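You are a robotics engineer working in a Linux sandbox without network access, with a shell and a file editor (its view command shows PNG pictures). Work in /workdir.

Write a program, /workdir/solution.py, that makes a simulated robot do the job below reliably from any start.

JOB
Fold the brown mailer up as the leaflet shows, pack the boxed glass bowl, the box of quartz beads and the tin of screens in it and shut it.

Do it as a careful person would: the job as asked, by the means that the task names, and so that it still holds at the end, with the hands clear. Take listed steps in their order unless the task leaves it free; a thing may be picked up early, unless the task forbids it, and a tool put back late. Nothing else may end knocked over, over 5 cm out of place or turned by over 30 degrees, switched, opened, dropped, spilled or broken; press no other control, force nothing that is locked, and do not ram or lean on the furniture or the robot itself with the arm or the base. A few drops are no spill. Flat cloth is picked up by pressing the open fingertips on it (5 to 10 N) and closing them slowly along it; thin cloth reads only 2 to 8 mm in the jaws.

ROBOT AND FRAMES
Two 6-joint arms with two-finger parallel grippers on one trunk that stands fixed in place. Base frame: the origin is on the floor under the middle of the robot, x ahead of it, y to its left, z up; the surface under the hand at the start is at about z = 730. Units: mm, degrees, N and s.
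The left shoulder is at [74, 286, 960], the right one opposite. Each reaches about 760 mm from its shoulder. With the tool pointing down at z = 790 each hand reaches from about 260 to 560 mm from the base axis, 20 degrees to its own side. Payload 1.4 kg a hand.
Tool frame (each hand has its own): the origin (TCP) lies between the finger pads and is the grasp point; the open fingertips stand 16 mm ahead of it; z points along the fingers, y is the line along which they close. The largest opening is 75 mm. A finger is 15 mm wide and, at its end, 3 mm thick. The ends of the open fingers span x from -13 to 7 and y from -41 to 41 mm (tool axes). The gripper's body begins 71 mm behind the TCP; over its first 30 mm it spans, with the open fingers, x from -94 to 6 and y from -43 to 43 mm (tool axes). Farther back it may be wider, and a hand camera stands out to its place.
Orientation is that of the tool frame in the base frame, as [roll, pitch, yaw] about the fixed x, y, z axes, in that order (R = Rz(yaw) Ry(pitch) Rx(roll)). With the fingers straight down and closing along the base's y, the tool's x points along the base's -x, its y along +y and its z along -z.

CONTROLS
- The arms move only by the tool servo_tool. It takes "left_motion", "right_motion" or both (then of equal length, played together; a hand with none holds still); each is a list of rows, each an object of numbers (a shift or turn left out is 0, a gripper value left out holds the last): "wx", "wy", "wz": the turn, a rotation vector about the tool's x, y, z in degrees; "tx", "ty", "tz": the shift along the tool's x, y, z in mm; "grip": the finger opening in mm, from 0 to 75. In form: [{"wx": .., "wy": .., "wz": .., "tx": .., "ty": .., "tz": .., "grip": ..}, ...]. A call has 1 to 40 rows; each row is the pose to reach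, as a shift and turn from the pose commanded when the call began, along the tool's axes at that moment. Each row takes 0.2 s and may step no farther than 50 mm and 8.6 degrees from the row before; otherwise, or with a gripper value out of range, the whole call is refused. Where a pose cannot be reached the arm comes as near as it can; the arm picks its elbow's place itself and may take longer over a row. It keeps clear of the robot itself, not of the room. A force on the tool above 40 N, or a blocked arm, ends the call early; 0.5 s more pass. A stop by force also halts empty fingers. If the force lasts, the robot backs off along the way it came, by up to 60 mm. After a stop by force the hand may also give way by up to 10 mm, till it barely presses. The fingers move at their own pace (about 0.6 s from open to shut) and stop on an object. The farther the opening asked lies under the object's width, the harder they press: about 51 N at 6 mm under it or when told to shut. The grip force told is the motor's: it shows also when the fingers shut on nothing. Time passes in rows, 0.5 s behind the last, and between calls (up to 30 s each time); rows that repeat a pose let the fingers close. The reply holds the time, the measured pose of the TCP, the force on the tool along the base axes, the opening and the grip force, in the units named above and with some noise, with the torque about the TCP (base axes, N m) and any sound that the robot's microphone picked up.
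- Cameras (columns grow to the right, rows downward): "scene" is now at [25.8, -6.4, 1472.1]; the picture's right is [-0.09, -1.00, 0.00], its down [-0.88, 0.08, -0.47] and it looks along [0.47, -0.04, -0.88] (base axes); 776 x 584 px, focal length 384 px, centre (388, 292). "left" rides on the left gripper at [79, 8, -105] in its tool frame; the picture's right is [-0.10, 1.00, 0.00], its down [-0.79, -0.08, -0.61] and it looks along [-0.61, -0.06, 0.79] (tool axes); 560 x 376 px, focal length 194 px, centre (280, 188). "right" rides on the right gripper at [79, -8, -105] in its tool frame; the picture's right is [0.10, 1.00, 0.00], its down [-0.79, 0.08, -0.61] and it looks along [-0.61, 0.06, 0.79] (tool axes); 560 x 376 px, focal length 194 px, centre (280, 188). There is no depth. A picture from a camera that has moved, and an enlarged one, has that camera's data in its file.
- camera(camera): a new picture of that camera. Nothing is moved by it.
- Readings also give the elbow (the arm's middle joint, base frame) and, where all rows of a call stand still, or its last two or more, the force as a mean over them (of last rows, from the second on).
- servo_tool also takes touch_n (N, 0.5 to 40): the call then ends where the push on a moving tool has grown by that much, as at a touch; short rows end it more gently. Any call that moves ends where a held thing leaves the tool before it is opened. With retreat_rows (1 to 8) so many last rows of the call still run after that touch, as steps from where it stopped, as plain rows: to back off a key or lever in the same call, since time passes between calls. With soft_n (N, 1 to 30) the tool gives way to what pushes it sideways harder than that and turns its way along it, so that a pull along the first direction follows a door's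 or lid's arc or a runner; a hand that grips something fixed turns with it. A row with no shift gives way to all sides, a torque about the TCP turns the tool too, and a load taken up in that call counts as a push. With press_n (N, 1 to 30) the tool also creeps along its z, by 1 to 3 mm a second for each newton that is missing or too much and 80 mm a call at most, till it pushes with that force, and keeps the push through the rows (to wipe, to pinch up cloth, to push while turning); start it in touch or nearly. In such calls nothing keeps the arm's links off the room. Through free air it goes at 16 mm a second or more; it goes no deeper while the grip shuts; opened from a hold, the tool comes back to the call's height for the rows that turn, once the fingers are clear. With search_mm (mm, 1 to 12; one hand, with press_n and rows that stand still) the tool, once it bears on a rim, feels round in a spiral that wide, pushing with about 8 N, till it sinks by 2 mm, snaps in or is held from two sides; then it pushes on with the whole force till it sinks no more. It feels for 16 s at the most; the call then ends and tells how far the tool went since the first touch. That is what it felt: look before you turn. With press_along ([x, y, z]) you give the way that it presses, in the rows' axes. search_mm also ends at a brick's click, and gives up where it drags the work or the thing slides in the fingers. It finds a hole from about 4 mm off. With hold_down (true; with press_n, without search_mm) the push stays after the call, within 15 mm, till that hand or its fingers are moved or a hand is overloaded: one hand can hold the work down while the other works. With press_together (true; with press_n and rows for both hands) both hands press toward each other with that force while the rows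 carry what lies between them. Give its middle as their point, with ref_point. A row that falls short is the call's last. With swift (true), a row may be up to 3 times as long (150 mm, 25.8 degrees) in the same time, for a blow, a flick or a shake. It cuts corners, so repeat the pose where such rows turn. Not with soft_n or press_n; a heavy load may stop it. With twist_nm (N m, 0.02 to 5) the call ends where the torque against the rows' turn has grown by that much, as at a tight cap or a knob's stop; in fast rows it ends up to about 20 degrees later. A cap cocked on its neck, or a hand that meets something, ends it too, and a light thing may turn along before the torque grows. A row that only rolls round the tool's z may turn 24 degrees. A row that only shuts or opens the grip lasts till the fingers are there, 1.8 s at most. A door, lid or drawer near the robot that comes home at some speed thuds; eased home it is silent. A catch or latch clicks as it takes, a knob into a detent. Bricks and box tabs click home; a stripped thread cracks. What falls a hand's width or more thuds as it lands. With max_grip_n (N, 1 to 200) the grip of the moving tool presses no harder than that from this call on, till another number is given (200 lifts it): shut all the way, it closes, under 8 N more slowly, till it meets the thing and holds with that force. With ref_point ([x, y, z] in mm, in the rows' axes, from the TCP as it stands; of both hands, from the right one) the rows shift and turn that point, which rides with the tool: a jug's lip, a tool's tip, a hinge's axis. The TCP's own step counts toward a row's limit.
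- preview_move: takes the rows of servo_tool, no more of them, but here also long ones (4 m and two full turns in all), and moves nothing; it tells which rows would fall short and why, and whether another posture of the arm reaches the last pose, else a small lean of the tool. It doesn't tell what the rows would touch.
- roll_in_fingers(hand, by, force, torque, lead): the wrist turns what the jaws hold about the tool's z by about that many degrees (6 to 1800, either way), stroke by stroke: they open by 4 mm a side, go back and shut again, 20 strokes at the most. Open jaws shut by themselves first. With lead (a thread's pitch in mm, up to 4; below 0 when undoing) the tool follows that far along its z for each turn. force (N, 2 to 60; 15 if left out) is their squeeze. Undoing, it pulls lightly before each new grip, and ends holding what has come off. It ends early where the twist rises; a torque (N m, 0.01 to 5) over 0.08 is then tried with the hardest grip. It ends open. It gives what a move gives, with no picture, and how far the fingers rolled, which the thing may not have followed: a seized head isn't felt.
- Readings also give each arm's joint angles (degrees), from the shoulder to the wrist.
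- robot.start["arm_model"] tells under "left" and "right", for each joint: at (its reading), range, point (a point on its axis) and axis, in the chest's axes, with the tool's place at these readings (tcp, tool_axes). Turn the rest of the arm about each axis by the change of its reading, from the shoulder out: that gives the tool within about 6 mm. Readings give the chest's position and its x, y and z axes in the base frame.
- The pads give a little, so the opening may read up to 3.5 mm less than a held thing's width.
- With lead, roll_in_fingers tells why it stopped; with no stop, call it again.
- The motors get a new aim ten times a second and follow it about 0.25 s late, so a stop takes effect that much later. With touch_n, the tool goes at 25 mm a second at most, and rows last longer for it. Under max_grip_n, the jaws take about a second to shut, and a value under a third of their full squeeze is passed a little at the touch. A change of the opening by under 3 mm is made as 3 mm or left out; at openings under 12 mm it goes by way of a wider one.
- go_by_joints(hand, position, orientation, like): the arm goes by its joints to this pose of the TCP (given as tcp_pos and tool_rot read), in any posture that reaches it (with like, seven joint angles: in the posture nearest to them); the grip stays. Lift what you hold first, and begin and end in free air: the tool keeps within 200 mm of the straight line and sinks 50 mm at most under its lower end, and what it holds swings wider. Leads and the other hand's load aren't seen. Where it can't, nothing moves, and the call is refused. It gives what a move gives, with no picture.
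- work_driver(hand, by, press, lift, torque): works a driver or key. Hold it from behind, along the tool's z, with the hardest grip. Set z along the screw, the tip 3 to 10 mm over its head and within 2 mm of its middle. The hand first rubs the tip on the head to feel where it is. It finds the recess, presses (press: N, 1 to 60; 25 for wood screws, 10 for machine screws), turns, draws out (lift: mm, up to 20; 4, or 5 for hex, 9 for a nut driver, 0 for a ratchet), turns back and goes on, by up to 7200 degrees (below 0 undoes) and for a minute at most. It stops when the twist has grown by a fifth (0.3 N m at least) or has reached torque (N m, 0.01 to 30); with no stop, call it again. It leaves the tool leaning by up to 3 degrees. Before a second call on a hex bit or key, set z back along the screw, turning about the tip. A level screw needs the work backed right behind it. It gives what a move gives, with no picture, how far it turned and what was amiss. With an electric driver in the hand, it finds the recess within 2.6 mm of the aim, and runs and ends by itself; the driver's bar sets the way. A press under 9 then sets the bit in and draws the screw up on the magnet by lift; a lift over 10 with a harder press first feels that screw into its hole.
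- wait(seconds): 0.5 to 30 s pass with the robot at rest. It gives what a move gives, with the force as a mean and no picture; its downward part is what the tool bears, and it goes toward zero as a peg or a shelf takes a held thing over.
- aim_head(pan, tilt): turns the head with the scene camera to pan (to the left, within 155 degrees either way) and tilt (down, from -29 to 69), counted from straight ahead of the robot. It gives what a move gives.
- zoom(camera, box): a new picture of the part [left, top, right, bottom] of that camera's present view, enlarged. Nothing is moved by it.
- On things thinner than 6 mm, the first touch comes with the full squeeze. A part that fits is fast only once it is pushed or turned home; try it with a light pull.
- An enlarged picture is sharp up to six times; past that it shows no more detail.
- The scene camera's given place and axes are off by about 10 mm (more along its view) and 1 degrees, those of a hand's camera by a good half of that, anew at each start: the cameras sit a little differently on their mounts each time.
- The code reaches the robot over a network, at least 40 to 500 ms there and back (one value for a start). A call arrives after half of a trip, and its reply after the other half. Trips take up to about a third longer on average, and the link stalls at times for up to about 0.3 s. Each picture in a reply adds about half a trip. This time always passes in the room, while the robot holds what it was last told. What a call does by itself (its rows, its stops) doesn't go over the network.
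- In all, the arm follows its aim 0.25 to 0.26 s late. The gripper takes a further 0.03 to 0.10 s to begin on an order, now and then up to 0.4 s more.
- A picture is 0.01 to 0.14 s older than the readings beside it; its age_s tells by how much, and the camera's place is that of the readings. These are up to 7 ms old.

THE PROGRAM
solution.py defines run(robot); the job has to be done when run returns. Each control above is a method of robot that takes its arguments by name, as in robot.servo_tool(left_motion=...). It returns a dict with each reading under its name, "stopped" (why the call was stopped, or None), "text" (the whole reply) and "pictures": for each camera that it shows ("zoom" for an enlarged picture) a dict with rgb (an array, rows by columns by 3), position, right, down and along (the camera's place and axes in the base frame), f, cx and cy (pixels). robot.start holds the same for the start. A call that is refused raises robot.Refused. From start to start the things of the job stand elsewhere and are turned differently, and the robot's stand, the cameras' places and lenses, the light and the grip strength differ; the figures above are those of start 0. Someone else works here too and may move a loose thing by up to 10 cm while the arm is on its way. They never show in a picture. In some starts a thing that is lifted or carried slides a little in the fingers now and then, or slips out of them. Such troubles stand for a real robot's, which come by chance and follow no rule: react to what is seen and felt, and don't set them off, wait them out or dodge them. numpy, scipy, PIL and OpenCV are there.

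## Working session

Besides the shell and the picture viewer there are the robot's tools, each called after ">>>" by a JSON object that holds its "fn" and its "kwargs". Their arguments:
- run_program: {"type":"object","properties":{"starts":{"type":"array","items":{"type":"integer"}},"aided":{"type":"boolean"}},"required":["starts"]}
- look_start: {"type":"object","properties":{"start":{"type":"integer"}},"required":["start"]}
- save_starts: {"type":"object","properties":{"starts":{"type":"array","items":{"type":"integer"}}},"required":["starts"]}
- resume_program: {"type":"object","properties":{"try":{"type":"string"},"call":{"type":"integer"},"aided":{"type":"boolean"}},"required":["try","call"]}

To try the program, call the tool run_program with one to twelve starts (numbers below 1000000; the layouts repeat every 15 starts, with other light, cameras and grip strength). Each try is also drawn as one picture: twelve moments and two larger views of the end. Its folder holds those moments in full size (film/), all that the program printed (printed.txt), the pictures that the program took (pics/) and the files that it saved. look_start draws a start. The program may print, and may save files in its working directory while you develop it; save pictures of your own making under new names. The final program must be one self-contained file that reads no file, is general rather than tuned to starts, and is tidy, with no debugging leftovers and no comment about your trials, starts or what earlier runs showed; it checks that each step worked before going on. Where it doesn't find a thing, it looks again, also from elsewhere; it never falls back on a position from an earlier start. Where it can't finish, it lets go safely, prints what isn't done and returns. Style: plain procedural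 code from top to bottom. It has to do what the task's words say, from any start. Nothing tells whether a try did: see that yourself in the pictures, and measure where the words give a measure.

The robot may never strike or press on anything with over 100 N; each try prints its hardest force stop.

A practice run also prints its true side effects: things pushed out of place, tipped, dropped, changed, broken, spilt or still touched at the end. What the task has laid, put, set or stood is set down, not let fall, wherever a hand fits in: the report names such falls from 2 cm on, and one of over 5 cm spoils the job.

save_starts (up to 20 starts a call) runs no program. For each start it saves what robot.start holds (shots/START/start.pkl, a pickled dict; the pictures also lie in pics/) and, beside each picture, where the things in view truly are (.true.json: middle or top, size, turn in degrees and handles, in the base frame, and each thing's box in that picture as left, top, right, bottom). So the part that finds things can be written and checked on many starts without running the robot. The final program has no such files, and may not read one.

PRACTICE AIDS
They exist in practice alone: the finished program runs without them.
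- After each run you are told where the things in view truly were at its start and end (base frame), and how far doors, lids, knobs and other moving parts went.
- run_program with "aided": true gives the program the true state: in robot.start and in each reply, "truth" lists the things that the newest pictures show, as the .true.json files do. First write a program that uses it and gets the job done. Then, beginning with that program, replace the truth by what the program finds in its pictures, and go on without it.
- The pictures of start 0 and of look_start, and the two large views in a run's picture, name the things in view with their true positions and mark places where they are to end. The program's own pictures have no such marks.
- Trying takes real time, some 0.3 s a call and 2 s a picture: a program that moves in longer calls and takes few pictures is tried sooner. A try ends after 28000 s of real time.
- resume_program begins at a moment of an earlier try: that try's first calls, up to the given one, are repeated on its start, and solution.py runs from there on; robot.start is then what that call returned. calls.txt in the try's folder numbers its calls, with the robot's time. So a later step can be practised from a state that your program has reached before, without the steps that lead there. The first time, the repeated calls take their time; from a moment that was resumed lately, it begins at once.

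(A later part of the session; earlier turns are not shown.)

View /workdir/pics/packed_sheet.png

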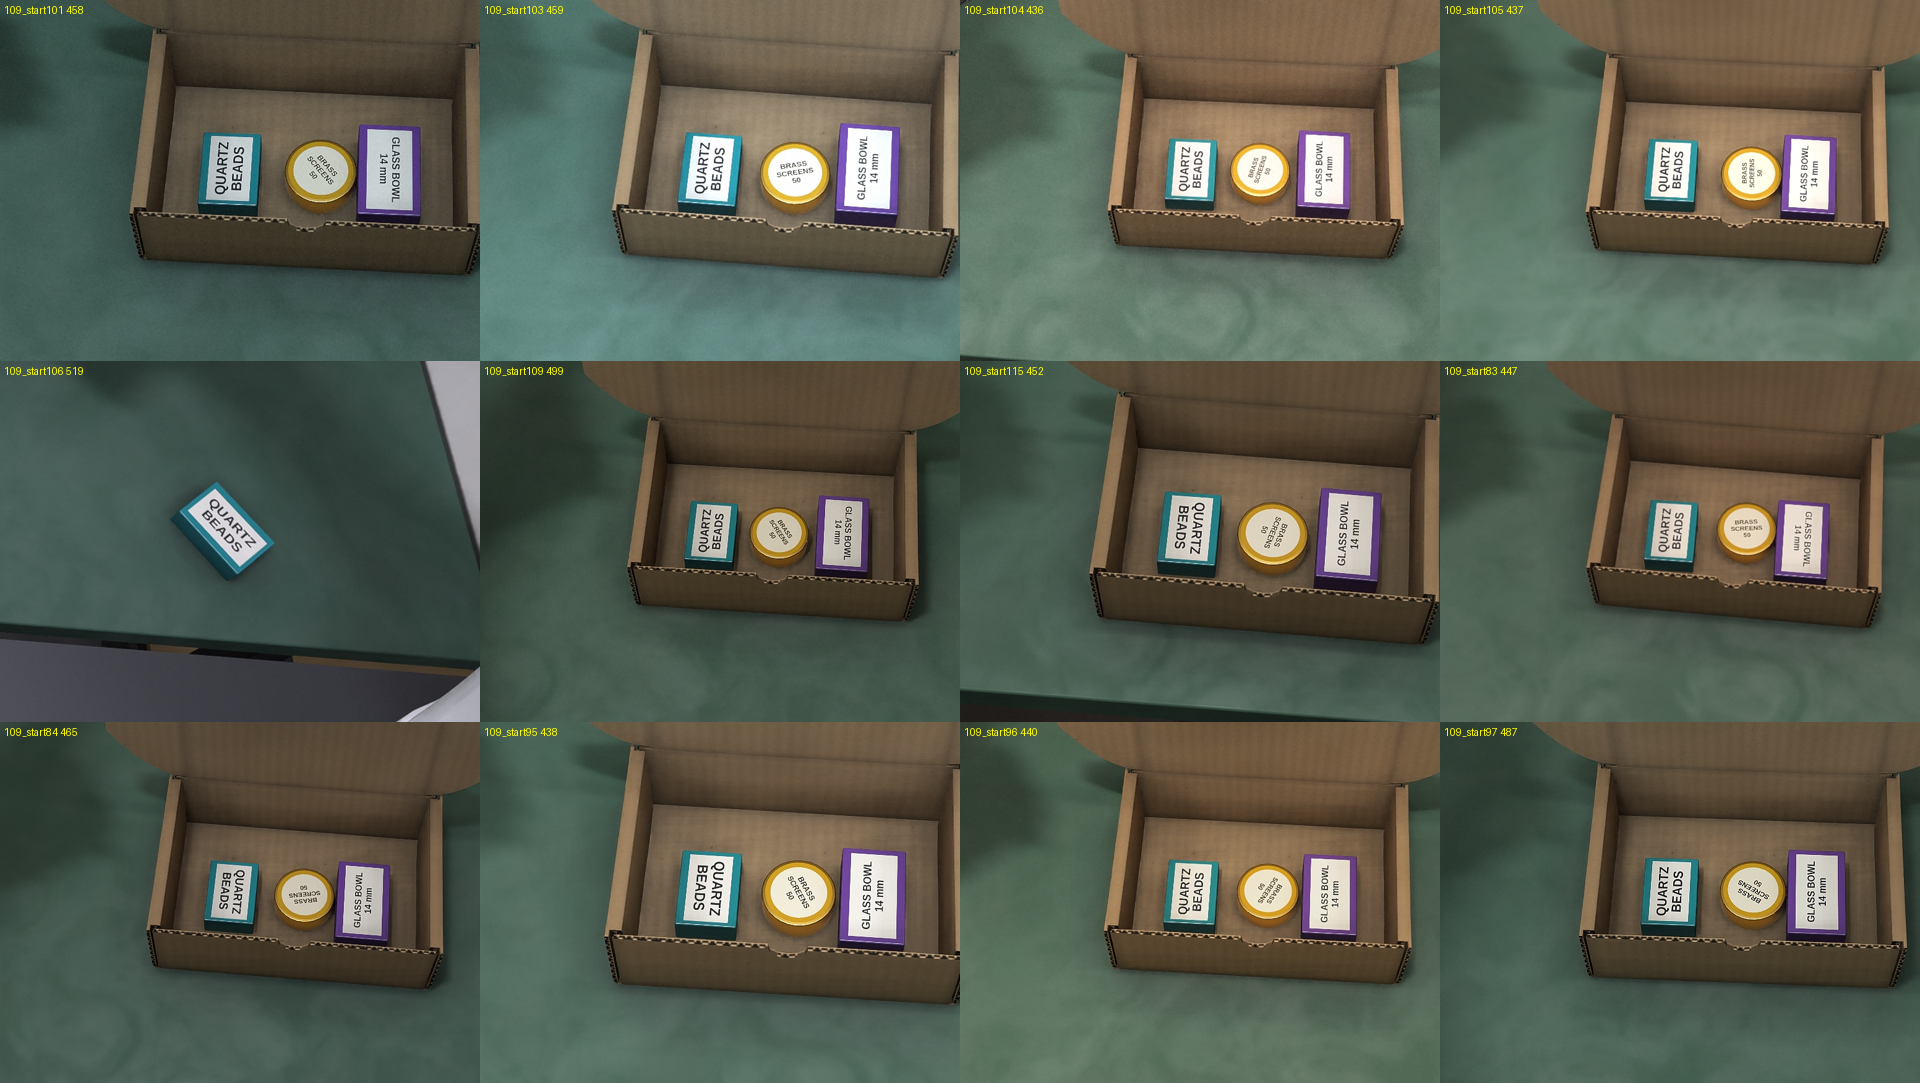

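```bash
cd /workdir && cp solution.py src/final_110.txt && python3 -m py_compile solution.py && wc -l solution.py && cmp solution.py src/final_109.txt | head -1
```

```text
2019 solution.py
solution.py src/final_109.txt differ: byte 72699, line 1626
```

>>> {"fn": "run_program", "kwargs": {"starts": [106,98,99,107,108,110,111,112,113,114,116,121]}}

```text
start 106: the program ran to its end; ended at 1131 s after 479 calls; force stops 0; side effects: none; picture: runs/110_start106/film.png
truly, at the start (base frame, mm): brown mailer middle [407.0, 173.0, 731.0], turned -86.0 degrees; boxed glass bowl middle [403.0, -142.0, 742.0], turned -22.0 degrees; brown mailer inside top [411.0, 173.0, 733.0], turned -86.0 degrees; box of quartz beads middle [305.0, -279.0, 739.0], turned -134.0 degrees; tin of screens middle [254.0, -45.0, 739.0], turned -123.0 degrees; brown mailer front wall middle [314.0, 166.0, 731.0], turned to 0.0 degrees (shut 90.0, open 0.0); brown mailer right front ear middle [324.0, 44.0, 731.0], turned to -0.0 degrees (shut 90.0, open 0.0); brown mailer right outer wall middle [416.0, 43.0, 731.0], turned to 0.0 degrees (shut 90.0, open 0.0); brown mailer right wall top middle [419.0, 8.0, 731.0], turned to 0.0 degrees (shut 90.0, open 0.0); brown mailer right inner wall middle [422.0, -26.0, 731.0], turned to 0.0 degrees (shut 90.0, open 0.0); brown mailer left front ear middle [306.0, 288.0, 731.0], turned to -0.0 degrees (shut 90.0, open 0.0); brown mailer back wall middle [500.0, 180.0, 731.0], turned to -0.0 degrees (shut 90.0, open 0.0); brown mailer right back ear middle [507.0, 58.0, 731.0], turned to 0.0 degrees (shut 90.0, open 0.0); brown mailer left outer wall middle [397.0, 302.0, 731.0], turned to 0.0 degrees (shut 90.0, open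 0.0); brown mailer left wall top middle [395.0, 337.0, 731.0], turned to 0.0 degrees (shut 90.0, open 0.0); brown mailer left back ear middle [489.0, 302.0, 731.0], turned to 0.0 degrees (shut 90.0, open 0.0)
truly, at the end (base frame, mm): brown mailer middle [389.0, 14.0, 731.0], turned -92.0 degrees; brown mailer right wall top middle [385.0, -81.0, 795.0], turned to 86.0 degrees (shut 90.0, open 0.0); brown mailer left wall top middle [393.0, 110.0, 794.0], turned to 91.6 degrees (shut 90.0, open 0.0); brown mailer right outer wall middle [385.0, -84.0, 763.0], turned to 89.6 degrees (shut 90.0, open 0.0); brown mailer left outer wall middle [393.0, 113.0, 763.0], turned to 89.6 degrees (shut 90.0, open 0.0); brown mailer right front ear middle [351.0, -79.0, 762.0], turned to 89.5 degrees (shut 90.0, open 0.0); brown mailer right inner wall middle [386.0, -77.0, 764.0], turned to 93.3 degrees (shut 90.0, open 0.0); brown mailer right lid wing middle [386.0, -72.0, 769.0], turned to 91.2 degrees (shut 90.0, open 0.0); brown mailer left front ear middle [359.0, 111.0, 762.0], turned to 89.5 degrees (shut 90.0, open 0.0); brown mailer left lid wing middle [393.0, 101.0, 769.0], turned to 91.3 degrees (shut 90.0, open 0.0); brown mailer left inner wall middle [393.0, 106.0, 763.0], turned to 87.7 degrees (shut 90.0, open 0.0); mailer leaflet middle [581.0, -271.0, 863.0], turned -88.0 degrees; brown mailer lid middle [390.0, 14.0, 792.0], turned to 91.0 degrees (shut 90.0, open 0.0); brown mailer front wall middle [327.0, 17.0, 763.0], turned to 89.2 degrees (shut 90.0, open 0.0); brown mailer tuck flap middle [330.0, 17.0, 762.0], turned to 88.6 degrees (shut 90.0, open 0.0); brown mailer back wall middle [450.0, 12.0, 763.0], turned to 91.2 degrees (shut 90.0, open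 0.0)
truly, parts that move: brown mailer front wall turns from 90 (shut) to 0 (open) degrees: 0 at the start, 0 to 151.4 on the way, 89.2 at the end; brown mailer right front ear turns from 90 (shut) to 0 (open) degrees: -0 at the start, -46.2 to 147.7 on the way, 89.5 at the end; brown mailer right outer wall turns from 90 (shut) to 0 (open) degrees: 0 at the start, -0.1 to 90.3 on the way, 89.6 at the end; brown mailer right wall top turns from 90 (shut) to 0 (open) degrees: 0 at the start, 0 to 99 on the way, 86 at the end; brown mailer right inner wall turns from 90 (shut) to 0 (open) degrees: 0 at the start, 0 to 109.5 on the way, 93.3 at the end; brown mailer left front ear turns from 90 (shut) to 0 (open) degrees: -0 at the start, -46.2 to 147.3 on the way, 89.5 at the end; brown mailer back wall turns from 90 (shut) to 0 (open) degrees: -0 at the start, -0 to 132.2 on the way, 91.2 at the end; brown mailer right back ear turns from 90 (shut) to 0 (open) degrees: 0 at the start, 0 to 140.6 on the way, 89.5 at the end
The mailer is folded, packed and shut.

start 98: the program ran to its end; ended at 1096 s after 453 calls; force stops 0; side effects: none; picture: runs/110_start98/film.png
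truly, at the start (base frame, mm): brown mailer middle [403.0, 42.0, 731.0], turned -68.0 degrees; boxed glass bowl middle [374.0, -232.0, 742.0], turned -81.0 degrees; brown mailer inside top [406.0, 44.0, 733.0], turned -68.0 degrees; box of quartz beads middle [449.0, -290.0, 739.0], turned -67.0 degrees; tin of screens middle [455.0, -393.0, 739.0], turned -169.0 degrees; brown mailer front wall middle [317.0, 7.0, 731.0], turned to 0.0 degrees (shut 90.0, open 0.0); brown mailer left front ear middle [272.0, 121.0, 731.0], turned to -0.0 degrees (shut 90.0, open 0.0); brown mailer left outer wall middle [354.0, 163.0, 731.0], turned to 0.0 degrees (shut 90.0, open 0.0); brown mailer left wall top middle [341.0, 195.0, 731.0], turned to 0.0 degrees (shut 90.0, open 0.0); brown mailer right inner wall middle [477.0, -143.0, 731.0], turned to 0.0 degrees (shut 90.0, open 0.0); brown mailer right front ear middle [363.0, -106.0, 731.0], turned to -0.0 degrees (shut 90.0, open 0.0); brown mailer left inner wall middle [328.0, 227.0, 731.0], turned to 0.0 degrees (shut 90.0, open 0.0); mailer leaflet middle [661.0, -333.0, 863.0], turned -88.0 degrees; brown mailer right wall top middle [464.0, -111.0, 731.0], turned to 0.0 degrees (shut 90.0, open 0.0); brown mailer left back ear middle [442.0, 190.0, 731.0], turned to 0.0 degrees (shut 90.0, open 0.0); brown mailer back wall middle [489.0, 77.0, 731.0], turned to -0.0 degrees (shut 90.0, open 0.0)
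truly, at the end (base frame, mm): brown mailer middle [409.0, 10.0, 731.0], turned -88.0 degrees; brown mailer left wall top middle [405.0, 105.0, 795.0], turned to 90.1 degrees (shut 90.0, open 0.0); brown mailer right wall top middle [413.0, -85.0, 795.0], turned to 86.2 degrees (shut 90.0, open 0.0); brown mailer left outer wall middle [405.0, 109.0, 763.0], turned to 89.6 degrees (shut 90.0, open 0.0); brown mailer right front ear middle [378.0, -86.0, 762.0], turned to 89.5 degrees (shut 90.0, open 0.0); brown mailer right outer wall middle [413.0, -88.0, 763.0], turned to 89.6 degrees (shut 90.0, open 0.0); brown mailer left front ear middle [371.0, 104.0, 762.0], turned to 89.5 degrees (shut 90.0, open 0.0); brown mailer left lid wing middle [405.0, 97.0, 769.0], turned to 91.1 degrees (shut 90.0, open 0.0); brown mailer left inner wall middle [405.0, 101.0, 763.0], turned to 89.2 degrees (shut 90.0, open 0.0); brown mailer right inner wall middle [413.0, -81.0, 764.0], turned to 93.1 degrees (shut 90.0, open 0.0); brown mailer right lid wing middle [413.0, -76.0, 769.0], turned to 91.2 degrees (shut 90.0, open 0.0); brown mailer lid middle [409.0, 10.0, 792.0], turned to 91.0 degrees (shut 90.0, open 0.0); brown mailer front wall middle [347.0, 8.0, 763.0], turned to 89.2 degrees (shut 90.0, open 0.0); brown mailer tuck flap middle [350.0, 8.0, 762.0], turned to 88.6 degrees (shut 90.0, open 0.0); brown mailer back wall middle [470.0, 13.0, 763.0], turned to 91.2 degrees (shut 90.0, open 0.0); mailer leaflet middle [661.0, -333.0, 863.0], turned -88.0 degrees
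truly, parts that move: brown mailer front wall turns from 90 (shut) to 0 (open) degrees: 0 at the start, 0 to 146.7 on the way, 89.2 at the end; brown mailer left front ear turns from 90 (shut) to 0 (open) degrees: -0 at the start, -27.9 to 149.3 on the way, 89.5 at the end; brown mailer left outer wall turns from 90 (shut) to 0 (open) degrees: 0 at the start, 0 to 90.4 on the way, 89.6 at the end; brown mailer left wall top turns from 90 (shut) to 0 (open) degrees: 0 at the start, 0 to 99.5 on the way, 90.1 at the end; brown mailer right inner wall turns from 90 (shut) to 0 (open) degrees: 0 at the start, 0 to 111.3 on the way, 93.1 at the end; brown mailer right front ear turns from 90 (shut) to 0 (open) degrees: -0 at the start, -27.9 to 150.7 on the way, 89.5 at the end; brown mailer left inner wall turns from 90 (shut) to 0 (open) degrees: 0 at the start, -0.1 to 111 on the way, 89.2 at the end; brown mailer right wall top turns from 90 (shut) to 0 (open) degrees: 0 at the start, -0.1 to 99.3 on the way, 86.2 at the end
The mailer is folded, packed and shut.

start 99: the program ran to its end; ended at 1279 s after 481 calls; force stops 0; side effects: none; picture: runs/110_start99/film.png
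truly, at the start (base frame, mm): brown mailer middle [451.0, 237.0, 731.0], turned -93.0 degrees; boxed glass bowl middle [376.0, -43.0, 742.0], turned -32.0 degrees; brown mailer inside top [455.0, 236.0, 733.0], turned -93.0 degrees; box of quartz beads middle [403.0, -247.0, 739.0], turned -117.0 degrees; tin of screens middle [445.0, -167.0, 739.0], turned -58.0 degrees; brown mailer front wall middle [358.0, 241.0, 731.0], turned to 0.0 degrees (shut 90.0, open 0.0); brown mailer right front ear middle [354.0, 119.0, 731.0], turned to -0.0 degrees (shut 90.0, open 0.0); brown mailer right outer wall middle [445.0, 107.0, 731.0], turned to 0.0 degrees (shut 90.0, open 0.0); brown mailer right wall top middle [443.0, 72.0, 731.0], turned to 0.0 degrees (shut 90.0, open 0.0); brown mailer right inner wall middle [442.0, 38.0, 731.0], turned to 0.0 degrees (shut 90.0, open 0.0); brown mailer left front ear middle [365.0, 363.0, 731.0], turned to -0.0 degrees (shut 90.0, open 0.0); brown mailer right back ear middle [537.0, 110.0, 731.0], turned to 0.0 degrees (shut 90.0, open 0.0); brown mailer back wall middle [544.0, 232.0, 731.0], turned to -0.0 degrees (shut 90.0, open 0.0); brown mailer left outer wall middle [457.0, 366.0, 731.0], turned to 0.0 degrees (shut 90.0, open 0.0); brown mailer left wall top middle [458.0, 401.0, 731.0], turned to 0.0 degrees (shut 90.0, open 0.0); brown mailer left back ear middle [548.0, 355.0, 731.0], turned to 0.0 degrees (shut 90.0, open 0.0)
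truly, at the end (base frame, mm): brown mailer middle [403.0, 3.0, 731.0], turned -89.0 degrees; brown mailer right wall top middle [404.0, -92.0, 795.0], turned to 85.9 degrees (shut 90.0, open 0.0); brown mailer left wall top middle [402.0, 98.0, 795.0], turned to 89.7 degrees (shut 90.0, open 0.0); brown mailer right outer wall middle [404.0, -95.0, 763.0], turned to 89.6 degrees (shut 90.0, open 0.0); brown mailer left outer wall middle [402.0, 102.0, 763.0], turned to 89.6 degrees (shut 90.0, open 0.0); brown mailer right front ear middle [370.0, -92.0, 762.0], turned to 89.5 degrees (shut 90.0, open 0.0); brown mailer left front ear middle [368.0, 98.0, 762.0], turned to 89.5 degrees (shut 90.0, open 0.0); brown mailer right inner wall middle [404.0, -88.0, 764.0], turned to 93.4 degrees (shut 90.0, open 0.0); brown mailer right lid wing middle [404.0, -83.0, 769.0], turned to 91.2 degrees (shut 90.0, open 0.0); brown mailer left inner wall middle [402.0, 95.0, 764.0], turned to 89.6 degrees (shut 90.0, open 0.0); brown mailer left lid wing middle [402.0, 90.0, 769.0], turned to 91.2 degrees (shut 90.0, open 0.0); brown mailer lid middle [403.0, 3.0, 792.0], turned to 91.0 degrees (shut 90.0, open 0.0); brown mailer front wall middle [341.0, 2.0, 763.0], turned to 89.2 degrees (shut 90.0, open 0.0); brown mailer tuck flap middle [344.0, 2.0, 762.0], turned to 88.6 degrees (shut 90.0, open 0.0); brown mailer back wall middle [464.0, 4.0, 763.0], turned to 91.2 degrees (shut 90.0, open 0.0); mailer leaflet middle [672.0, -179.0, 863.0], turned -87.0 degrees
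truly, parts that move: brown mailer front wall turns from 90 (shut) to 0 (open) degrees: 0 at the start, 0 to 147.1 on the way, 89.2 at the end; brown mailer right front ear turns from 90 (shut) to 0 (open) degrees: -0 at the start, -28.3 to 148.2 on the way, 89.5 at the end; brown mailer right outer wall turns from 90 (shut) to 0 (open) degrees: 0 at the start, 0 to 90.3 on the way, 89.6 at the end; brown mailer right wall top turns from 90 (shut) to 0 (open) degrees: 0 at the start, -0.1 to 98.4 on the way, 85.9 at the end; brown mailer right inner wall turns from 90 (shut) to 0 (open) degrees: 0 at the start, 0 to 110.4 on the way, 93.4 at the end; brown mailer left front ear turns from 90 (shut) to 0 (open) degrees: -0 at the start, -28.3 to 149 on the way, 89.5 at the end; brown mailer right back ear turns from 90 (shut) to 0 (open) degrees: 0 at the start, 0 to 142.7 on the way, 89.5 at the end; brown mailer back wall turns from 90 (shut) to 0 (open) degrees: -0 at the start, -0 to 132.3 on the way, 91.2 at the end
The mailer is folded, packed and shut.

start 107: the program ran to its end; ended at 1178 s after 506 calls; force stops 0; side effects: none; picture: runs/110_start107/film.png
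truly, at the start (base frame, mm): brown mailer middle [489.0, 275.0, 731.0], turned -74.0 degrees; boxed glass bowl middle [507.0, -167.0, 742.0], turned 54.0 degrees; brown mailer inside top [493.0, 276.0, 733.0], turned -74.0 degrees; box of quartz beads middle [413.0, -118.0, 739.0], turned -29.0 degrees; tin of screens middle [433.0, 16.0, 739.0], turned 64.0 degrees; brown mailer front wall middle [400.0, 250.0, 731.0], turned to 0.0 degrees (shut 90.0, open 0.0); brown mailer right front ear middle [435.0, 132.0, 731.0], turned to -0.0 degrees (shut 90.0, open 0.0); brown mailer left front ear middle [367.0, 367.0, 731.0], turned to -0.0 degrees (shut 90.0, open 0.0); brown mailer right outer wall middle [525.0, 150.0, 731.0], turned to 0.0 degrees (shut 90.0, open 0.0); brown mailer left outer wall middle [453.0, 400.0, 731.0], turned to 0.0 degrees (shut 90.0, open 0.0); brown mailer right wall top middle [535.0, 117.0, 731.0], turned to 0.0 degrees (shut 90.0, open 0.0); brown mailer left wall top middle [444.0, 434.0, 731.0], turned to 0.0 degrees (shut 90.0, open 0.0); brown mailer right inner wall middle [545.0, 84.0, 731.0], turned to 0.0 degrees (shut 90.0, open 0.0); brown mailer back wall middle [579.0, 301.0, 731.0], turned to -0.0 degrees (shut 90.0, open 0.0); brown mailer left inner wall middle [434.0, 467.0, 731.0], turned to 0.0 degrees (shut 90.0, open 0.0); brown mailer right back ear middle [611.0, 183.0, 731.0], turned to 0.0 degrees (shut 90.0, open 0.0)
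truly, at the end (base frame, mm): brown mailer middle [411.0, 9.0, 731.0], turned -89.0 degrees; brown mailer right wall top middle [414.0, -86.0, 795.0], turned to 86.4 degrees (shut 90.0, open 0.0); brown mailer left wall top middle [409.0, 105.0, 795.0], turned to 90.0 degrees (shut 90.0, open 0.0); brown mailer right outer wall middle [414.0, -89.0, 763.0], turned to 89.6 degrees (shut 90.0, open 0.0); brown mailer left outer wall middle [409.0, 108.0, 763.0], turned to 89.6 degrees (shut 90.0, open 0.0); brown mailer right front ear middle [379.0, -86.0, 762.0], turned to 89.5 degrees (shut 90.0, open 0.0); brown mailer left front ear middle [375.0, 104.0, 762.0], turned to 89.5 degrees (shut 90.0, open 0.0); brown mailer right inner wall middle [414.0, -82.0, 764.0], turned to 92.9 degrees (shut 90.0, open 0.0); brown mailer right lid wing middle [414.0, -77.0, 769.0], turned to 91.2 degrees (shut 90.0, open 0.0); brown mailer left lid wing middle [410.0, 97.0, 769.0], turned to 89.7 degrees (shut 90.0, open 0.0); brown mailer left inner wall middle [409.0, 101.0, 764.0], turned to 89.4 degrees (shut 90.0, open 0.0); brown mailer lid middle [412.0, 9.0, 792.0], turned to 91.0 degrees (shut 90.0, open 0.0); brown mailer front wall middle [350.0, 8.0, 763.0], turned to 89.2 degrees (shut 90.0, open 0.0); brown mailer tuck flap middle [353.0, 8.0, 762.0], turned to 88.6 degrees (shut 90.0, open 0.0); brown mailer back wall middle [472.0, 11.0, 763.0], turned to 91.2 degrees (shut 90.0, open 0.0); mailer leaflet middle [692.0, -168.0, 863.0], turned -87.0 degrees
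truly, parts that move: brown mailer front wall turns from 90 (shut) to 0 (open) degrees: 0 at the start, 0 to 149.6 on the way, 89.2 at the end; brown mailer right front ear turns from 90 (shut) to 0 (open) degrees: -0 at the start, -39.2 to 148.5 on the way, 89.5 at the end; brown mailer left front ear turns from 90 (shut) to 0 (open) degrees: -0 at the start, -39.2 to 150 on the way, 89.5 at the end; brown mailer right outer wall turns from 90 (shut) to 0 (open) degrees: 0 at the start, 0 to 90.3 on the way, 89.6 at the end; brown mailer left outer wall turns from 90 (shut) to 0 (open) degrees: 0 at the start, 0 to 90.3 on the way, 89.6 at the end; brown mailer right wall top turns from 90 (shut) to 0 (open) degrees: 0 at the start, 0 to 98.6 on the way, 86.4 at the end; brown mailer left wall top turns from 90 (shut) to 0 (open) degrees: 0 at the start, -0.4 to 99.3 on the way, 90 at the end; brown mailer right inner wall turns from 90 (shut) to 0 (open) degrees: 0 at the start, -0.1 to 108.4 on the way, 92.9 at the end
While trying to raise the back wall: the finger slipped off the lid
The mailer is folded, packed and shut.

start 108: the program ran to its end; ended at 1273 s after 523 calls; force stops 0; side effects: none; picture: runs/110_start108/film.png
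truly, at the start (base frame, mm): brown mailer middle [480.0, 261.0, 731.0], turned -92.0 degrees; boxed glass bowl middle [568.0, -59.0, 742.0], turned 50.0 degrees; brown mailer inside top [484.0, 261.0, 733.0], turned -92.0 degrees; box of quartz beads middle [457.0, -166.0, 739.0], turned 57.0 degrees; tin of screens middle [415.0, -40.0, 739.0], turned 77.0 degrees; brown mailer right front ear middle [385.0, 142.0, 731.0], turned to -0.0 degrees (shut 90.0, open 0.0); brown mailer front wall middle [388.0, 264.0, 731.0], turned to 0.0 degrees (shut 90.0, open 0.0); brown mailer right outer wall middle [476.0, 131.0, 731.0], turned to 0.0 degrees (shut 90.0, open 0.0); brown mailer right wall top middle [475.0, 96.0, 731.0], turned to 0.0 degrees (shut 90.0, open 0.0); brown mailer right inner wall middle [474.0, 62.0, 731.0], turned to 0.0 degrees (shut 90.0, open 0.0); brown mailer left front ear middle [392.0, 387.0, 731.0], turned to -0.0 degrees (shut 90.0, open 0.0); brown mailer right back ear middle [568.0, 136.0, 731.0], turned to 0.0 degrees (shut 90.0, open 0.0); brown mailer back wall middle [573.0, 258.0, 731.0], turned to -0.0 degrees (shut 90.0, open 0.0); brown mailer left outer wall middle [484.0, 391.0, 731.0], turned to 0.0 degrees (shut 90.0, open 0.0); brown mailer left wall top middle [486.0, 426.0, 731.0], turned to 0.0 degrees (shut 90.0, open 0.0)
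truly, at the end (base frame, mm): brown mailer middle [418.0, 10.0, 731.0], turned -88.0 degrees; brown mailer left wall top middle [414.0, 105.0, 795.0], turned to 89.7 degrees (shut 90.0, open 0.0); brown mailer right wall top middle [422.0, -85.0, 795.0], turned to 86.2 degrees (shut 90.0, open 0.0); brown mailer left outer wall middle [414.0, 108.0, 763.0], turned to 89.6 degrees (shut 90.0, open 0.0); brown mailer right outer wall middle [422.0, -89.0, 763.0], turned to 89.6 degrees (shut 90.0, open 0.0); brown mailer left lid wing middle [415.0, 97.0, 769.0], turned to 89.1 degrees (shut 90.0, open 0.0); brown mailer left front ear middle [380.0, 104.0, 762.0], turned to 89.5 degrees (shut 90.0, open 0.0); brown mailer left inner wall middle [414.0, 101.0, 764.0], turned to 89.6 degrees (shut 90.0, open 0.0); brown mailer right inner wall middle [422.0, -81.0, 764.0], turned to 93.1 degrees (shut 90.0, open 0.0); brown mailer right lid wing middle [422.0, -77.0, 769.0], turned to 91.0 degrees (shut 90.0, open 0.0); brown mailer lid middle [418.0, 10.0, 792.0], turned to 91.0 degrees (shut 90.0, open 0.0); brown mailer front wall middle [356.0, 7.0, 763.0], turned to 89.2 degrees (shut 90.0, open 0.0); brown mailer tuck flap middle [359.0, 7.0, 762.0], turned to 88.6 degrees (shut 90.0, open 0.0); brown mailer back wall middle [479.0, 12.0, 763.0], turned to 91.2 degrees (shut 90.0, open 0.0); mailer leaflet middle [767.0, -126.0, 863.0], turned -88.0 degrees
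truly, parts that move: brown mailer right front ear turns from 90 (shut) to 0 (open) degrees: -0 at the start, -27.9 to 149 on the way, 89.5 at the end; brown mailer front wall turns from 90 (shut) to 0 (open) degrees: 0 at the start, -0.1 to 146.4 on the way, 89.2 at the end; brown mailer right outer wall turns from 90 (shut) to 0 (open) degrees: 0 at the start, 0 to 90.3 on the way, 89.6 at the end; brown mailer right wall top turns from 90 (shut) to 0 (open) degrees: 0 at the start, -0.3 to 98.4 on the way, 86.2 at the end; brown mailer right inner wall turns from 90 (shut) to 0 (open) degrees: 0 at the start, 0 to 111.3 on the way, 93.1 at the end; brown mailer left front ear turns from 90 (shut) to 0 (open) degrees: -0 at the start, -27.9 to 148.8 on the way, 89.5 at the end; brown mailer right back ear turns from 90 (shut) to 0 (open) degrees: 0 at the start, 0 to 142.2 on the way, 89.5 at the end; brown mailer back wall turns from 90 (shut) to 0 (open) degrees: -0 at the start, -0 to 131.9 on the way, 91.2 at the end
The mailer is folded, packed and shut.

start 110: the program ran to its end; ended at 1206 s after 451 calls; force stops 0; side effects: none; picture: runs/110_start110/film.png
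truly, at the start (base frame, mm): brown mailer middle [382.0, 27.0, 731.0], turned -74.0 degrees; boxed glass bowl middle [311.0, -266.0, 742.0], turned 35.0 degrees; brown mailer inside top [386.0, 28.0, 733.0], turned -74.0 degrees; box of quartz beads middle [475.0, -309.0, 739.0], turned -127.0 degrees; tin of screens middle [547.0, -216.0, 739.0], turned 41.0 degrees; brown mailer front wall middle [293.0, 1.0, 731.0], turned to 0.0 degrees (shut 90.0, open 0.0); brown mailer left front ear middle [259.0, 119.0, 731.0], turned to -0.0 degrees (shut 90.0, open 0.0); brown mailer left outer wall middle [345.0, 152.0, 731.0], turned to 0.0 degrees (shut 90.0, open 0.0); brown mailer left wall top middle [335.0, 185.0, 731.0], turned to 0.0 degrees (shut 90.0, open 0.0); brown mailer right front ear middle [328.0, -116.0, 731.0], turned to -0.0 degrees (shut 90.0, open 0.0); brown mailer left inner wall middle [325.0, 218.0, 731.0], turned to 0.0 degrees (shut 90.0, open 0.0); brown mailer back wall middle [471.0, 54.0, 731.0], turned to -0.0 degrees (shut 90.0, open 0.0); brown mailer right outer wall middle [419.0, -97.0, 731.0], turned to 0.0 degrees (shut 90.0, open 0.0); brown mailer right inner wall middle [438.0, -164.0, 731.0], turned to 0.0 degrees (shut 90.0, open 0.0); brown mailer left back ear middle [435.0, 171.0, 731.0], turned to 0.0 degrees (shut 90.0, open 0.0); brown mailer right wall top middle [428.0, -131.0, 731.0], turned to 0.0 degrees (shut 90.0, open 0.0)
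truly, at the end (base frame, mm): brown mailer middle [406.0, 11.0, 731.0], turned -88.0 degrees; brown mailer left wall top middle [403.0, 106.0, 794.0], turned to 91.3 degrees (shut 90.0, open 0.0); brown mailer right wall top middle [410.0, -84.0, 795.0], turned to 87.2 degrees (shut 90.0, open 0.0); brown mailer left outer wall middle [402.0, 109.0, 763.0], turned to 89.6 degrees (shut 90.0, open 0.0); brown mailer left front ear middle [368.0, 105.0, 762.0], turned to 89.5 degrees (shut 90.0, open 0.0); brown mailer left lid wing middle [403.0, 98.0, 769.0], turned to 90.1 degrees (shut 90.0, open 0.0); brown mailer left inner wall middle [403.0, 102.0, 763.0], turned to 88.1 degrees (shut 90.0, open 0.0); brown mailer right outer wall middle [410.0, -88.0, 763.0], turned to 89.6 degrees (shut 90.0, open 0.0); brown mailer right front ear middle [375.0, -85.0, 762.0], turned to 89.5 degrees (shut 90.0, open 0.0); brown mailer right inner wall middle [410.0, -80.0, 764.0], turned to 92.1 degrees (shut 90.0, open 0.0); brown mailer right lid wing middle [410.0, -76.0, 769.0], turned to 91.1 degrees (shut 90.0, open 0.0); brown mailer lid middle [407.0, 11.0, 792.0], turned to 91.0 degrees (shut 90.0, open 0.0); brown mailer tuck flap middle [347.0, 9.0, 762.0], turned to 88.6 degrees (shut 90.0, open 0.0); brown mailer front wall middle [344.0, 9.0, 763.0], turned to 89.2 degrees (shut 90.0, open 0.0); brown mailer back wall middle [467.0, 13.0, 763.0], turned to 91.2 degrees (shut 90.0, open 0.0); mailer leaflet middle [699.0, -335.0, 863.0], turned -90.0 degrees
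truly, parts that move: brown mailer front wall turns from 90 (shut) to 0 (open) degrees: 0 at the start, 0 to 148.5 on the way, 89.2 at the end; brown mailer left front ear turns from 90 (shut) to 0 (open) degrees: -0 at the start, -34.7 to 150.8 on the way, 89.5 at the end; brown mailer left outer wall turns from 90 (shut) to 0 (open) degrees: 0 at the start, 0 to 90.3 on the way, 89.6 at the end; brown mailer left wall top turns from 90 (shut) to 0 (open) degrees: 0 at the start, 0 to 99.4 on the way, 91.3 at the end; brown mailer right front ear turns from 90 (shut) to 0 (open) degrees: -0 at the start, -34.7 to 149.4 on the way, 89.5 at the end; brown mailer left inner wall turns from 90 (shut) to 0 (open) degrees: 0 at the start, -0.1 to 107.6 on the way, 88.1 at the end; brown mailer back wall turns from 90 (shut) to 0 (open) degrees: -0 at the start, -0 to 132.2 on the way, 91.2 at the end; brown mailer right outer wall turns from 90 (shut) to 0 (open) degrees: 0 at the start, 0 to 90.4 on the way, 89.6 at the end
The mailer is folded, packed and shut.

start 111: the program ran to its end; ended at 1216 s after 469 calls; force stops 0; side effects: none; picture: runs/110_start111/film.png
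truly, at the start (base frame, mm): brown mailer middle [290.0, 96.0, 731.0], turned -85.0 degrees; boxed glass bowl middle [367.0, -238.0, 742.0], turned 98.0 degrees; brown mailer inside top [294.0, 97.0, 733.0], turned -85.0 degrees; box of quartz beads middle [383.0, -344.0, 739.0], turned -94.0 degrees; tin of screens middle [445.0, -144.0, 739.0], turned 178.0 degrees; brown mailer right inner wall middle [309.0, -102.0, 731.0], turned to 0.0 degrees (shut 90.0, open 0.0); brown mailer right outer wall middle [303.0, -33.0, 731.0], turned to 0.0 degrees (shut 90.0, open 0.0); brown mailer right front ear middle [211.0, -34.0, 731.0], turned to -0.0 degrees (shut 90.0, open 0.0); brown mailer front wall middle [198.0, 88.0, 731.0], turned to 0.0 degrees (shut 90.0, open 0.0); brown mailer right wall top middle [306.0, -68.0, 731.0], turned to 0.0 degrees (shut 90.0, open 0.0); brown mailer right back ear middle [393.0, -17.0, 731.0], turned to 0.0 degrees (shut 90.0, open 0.0); brown mailer back wall middle [383.0, 105.0, 731.0], turned to -0.0 degrees (shut 90.0, open 0.0); brown mailer left outer wall middle [278.0, 226.0, 731.0], turned to 0.0 degrees (shut 90.0, open 0.0); brown mailer left front ear middle [187.0, 209.0, 731.0], turned to -0.0 degrees (shut 90.0, open 0.0); brown mailer right lid wing middle [485.0, 4.0, 731.0], turned to 0.0 degrees (shut 90.0, open 0.0); brown mailer left back ear middle [370.0, 227.0, 731.0], turned to 0.0 degrees (shut 90.0, open 0.0)
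truly, at the end (base frame, mm): brown mailer middle [402.0, 16.0, 731.0], turned -88.0 degrees; brown mailer left wall top middle [399.0, 111.0, 795.0], turned to 88.9 degrees (shut 90.0, open 0.0); brown mailer right wall top middle [404.0, -79.0, 795.0], turned to 86.9 degrees (shut 90.0, open 0.0); brown mailer left outer wall middle [399.0, 114.0, 763.0], turned to 89.6 degrees (shut 90.0, open 0.0); brown mailer right outer wall middle [405.0, -83.0, 763.0], turned to 89.6 degrees (shut 90.0, open 0.0); brown mailer right front ear middle [370.0, -80.0, 762.0], turned to 89.5 degrees (shut 90.0, open 0.0); brown mailer left front ear middle [364.0, 110.0, 762.0], turned to 89.5 degrees (shut 90.0, open 0.0); brown mailer left inner wall middle [399.0, 107.0, 764.0], turned to 90.4 degrees (shut 90.0, open 0.0); brown mailer left lid wing middle [399.0, 102.0, 769.0], turned to 91.1 degrees (shut 90.0, open 0.0); brown mailer right lid wing middle [404.0, -71.0, 769.0], turned to 90.0 degrees (shut 90.0, open 0.0); brown mailer right inner wall middle [404.0, -75.0, 764.0], turned to 92.4 degrees (shut 90.0, open 0.0); brown mailer lid middle [402.0, 16.0, 792.0], turned to 91.0 degrees (shut 90.0, open 0.0); brown mailer front wall middle [340.0, 14.0, 763.0], turned to 89.2 degrees (shut 90.0, open 0.0); brown mailer tuck flap middle [343.0, 14.0, 762.0], turned to 88.6 degrees (shut 90.0, open 0.0); mailer leaflet middle [649.0, -285.0, 863.0], turned -90.0 degrees; brown mailer back wall middle [462.0, 18.0, 763.0], turned to 91.2 degrees (shut 90.0, open 0.0)
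truly, parts that move: brown mailer right inner wall turns from 90 (shut) to 0 (open) degrees: 0 at the start, 0 to 107.5 on the way, 92.4 at the end; brown mailer right outer wall turns from 90 (shut) to 0 (open) degrees: 0 at the start, 0 to 90.3 on the way, 89.6 at the end; brown mailer right front ear turns from 90 (shut) to 0 (open) degrees: -0 at the start, -42.2 to 148.2 on the way, 89.5 at the end; brown mailer front wall turns from 90 (shut) to 0 (open) degrees: 0 at the start, 0 to 150.3 on the way, 89.2 at the end; brown mailer right wall top turns from 90 (shut) to 0 (open) degrees: 0 at the start, -0.1 to 98.7 on the way, 86.9 at the end; brown mailer right back ear turns from 90 (shut) to 0 (open) degrees: 0 at the start, 0 to 137.3 on the way, 89.5 at the end; brown mailer back wall turns from 90 (shut) to 0 (open) degrees: -0 at the start, -0 to 130.8 on the way, 91.2 at the end; brown mailer left outer wall turns from 90 (shut) to 0 (open) degrees: 0 at the start, 0 to 90.1 on the way, 89.6 at the end
The mailer is folded, packed and shut.

start 112: the program ran to its end; ended at 743 s after 304 calls; force stops 0; side effects: none; picture: runs/110_start112/film.png
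truly, at the start (base frame, mm): brown mailer middle [342.0, 346.0, 731.0], turned -92.0 degrees; boxed glass bowl middle [380.0, -43.0, 742.0], turned 94.0 degrees; brown mailer inside top [346.0, 346.0, 733.0], turned -92.0 degrees; box of quartz beads middle [278.0, -40.0, 739.0], turned 155.0 degrees; tin of screens middle [475.0, -157.0, 739.0], turned 156.0 degrees; brown mailer right outer wall middle [337.0, 216.0, 731.0], turned to 0.0 degrees (shut 90.0, open 0.0); brown mailer right front ear middle [245.0, 227.0, 731.0], turned to -0.0 degrees (shut 90.0, open 0.0); brown mailer right wall top middle [335.0, 181.0, 731.0], turned to 0.0 degrees (shut 90.0, open 0.0); brown mailer front wall middle [249.0, 350.0, 731.0], turned to 0.0 degrees (shut 90.0, open 0.0); brown mailer right back ear middle [429.0, 220.0, 731.0], turned to 0.0 degrees (shut 90.0, open 0.0); brown mailer back wall middle [435.0, 343.0, 731.0], turned to -0.0 degrees (shut 90.0, open 0.0); brown mailer right inner wall middle [334.0, 147.0, 731.0], turned to 0.0 degrees (shut 90.0, open 0.0); brown mailer left outer wall middle [347.0, 476.0, 731.0], turned to 0.0 degrees (shut 90.0, open 0.0); brown mailer right lid wing middle [523.0, 229.0, 731.0], turned to 0.0 degrees (shut 90.0, open 0.0); brown mailer left front ear middle [255.0, 472.0, 731.0], turned to -0.0 degrees (shut 90.0, open 0.0); brown mailer lid middle [526.0, 339.0, 731.0], turned to -0.0 degrees (shut 90.0, open 0.0)
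truly, at the end (base frame, mm): brown mailer middle [414.0, 138.0, 731.0], turned -73.0 degrees; boxed glass bowl middle [488.0, -288.0, 742.0], turned 1.0 degrees; brown mailer inside top [418.0, 140.0, 733.0], turned -73.0 degrees; box of quartz beads middle [386.0, -249.0, 739.0], turned 0.0 degrees; tin of screens middle [324.0, -290.0, 739.0], turned 63.0 degrees; brown mailer right inner wall middle [471.0, -52.0, 732.0], turned to 0.2 degrees (shut 90.0, open 0.0); brown mailer left inner wall middle [358.0, 329.0, 732.0], turned to -0.0 degrees (shut 90.0, open 0.0); brown mailer right wall top middle [461.0, -20.0, 732.0], turned to -0.1 degrees (shut 90.0, open 0.0); brown mailer right lid wing middle [547.0, 63.0, 847.0], turned to 0.0 degrees (shut 90.0, open 0.0); brown mailer left front ear middle [312.0, 236.0, 761.0], turned to -6.7 degrees (shut 90.0, open 0.0); brown mailer left wall top middle [367.0, 297.0, 732.0], turned to 0.8 degrees (shut 90.0, open 0.0); brown mailer left lid wing middle [484.0, 274.0, 847.0], turned to -0.0 degrees (shut 90.0, open 0.0); brown mailer right front ear middle [403.0, 35.0, 766.0], turned to 88.1 degrees (shut 90.0, open 0.0); brown mailer right outer wall middle [451.0, 14.0, 732.0], turned to 0.0 degrees (shut 90.0, open 0.0); brown mailer left outer wall middle [377.0, 263.0, 732.0], turned to 0.1 degrees (shut 90.0, open 0.0); brown mailer right back ear middle [518.0, 42.0, 760.0], turned to -0.0 degrees (shut 90.0, open 0.0)
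truly, parts that move: brown mailer right outer wall turns from 90 (shut) to 0 (open) degrees: 0 at the start, -1.3 to 1.6 on the way, 0 at the end; brown mailer right front ear turns from 90 (shut) to 0 (open) degrees: -0 at the start, -18.1 to 150.8 on the way, 88.1 at the end; brown mailer right wall top turns from 90 (shut) to 0 (open) degrees: 0 at the start, -0.2 to 1.5 on the way, -0.1 at the end; brown mailer front wall turns from 90 (shut) to 0 (open) degrees: 0 at the start, 0 to 142.9 on the way, 79.7 at the end; brown mailer right back ear turns from 90 (shut) to 0 (open) degrees: 0 at the start, 0 to 0 on the way, -0 at the end; brown mailer back wall turns from 90 (shut) to 0 (open) degrees: -0 at the start, -0 to 132.5 on the way, 69.3 at the end; brown mailer right inner wall turns from 90 (shut) to 0 (open) degrees: 0 at the start, 0 to 0.3 on the way, 0.2 at the end; brown mailer left outer wall turns from 90 (shut) to 0 (open) degrees: 0 at the start, 0 to 1.3 on the way, 0.1 at the end
While trying to fold the right ears in: the arm was stopped: stopped in row 3 (right hand): the arm was blocked; the commanded pose is now the measured one
While trying to fold the right ears in: the arm was stopped: stopped in row 3 (right hand): the arm was blocked; the commanded pose is now the measured one
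While trying to fold the right ears in: the arm was stopped: stopped in row 3 (right hand): the arm was blocked; the commanded pose is now the measured one
Not done: could not fold the right ears in, nor do what follows it.

start 113: the program ran to its end; ended at 1206 s after 458 calls; force stops 0; side effects: none; picture: runs/110_start113/film.png
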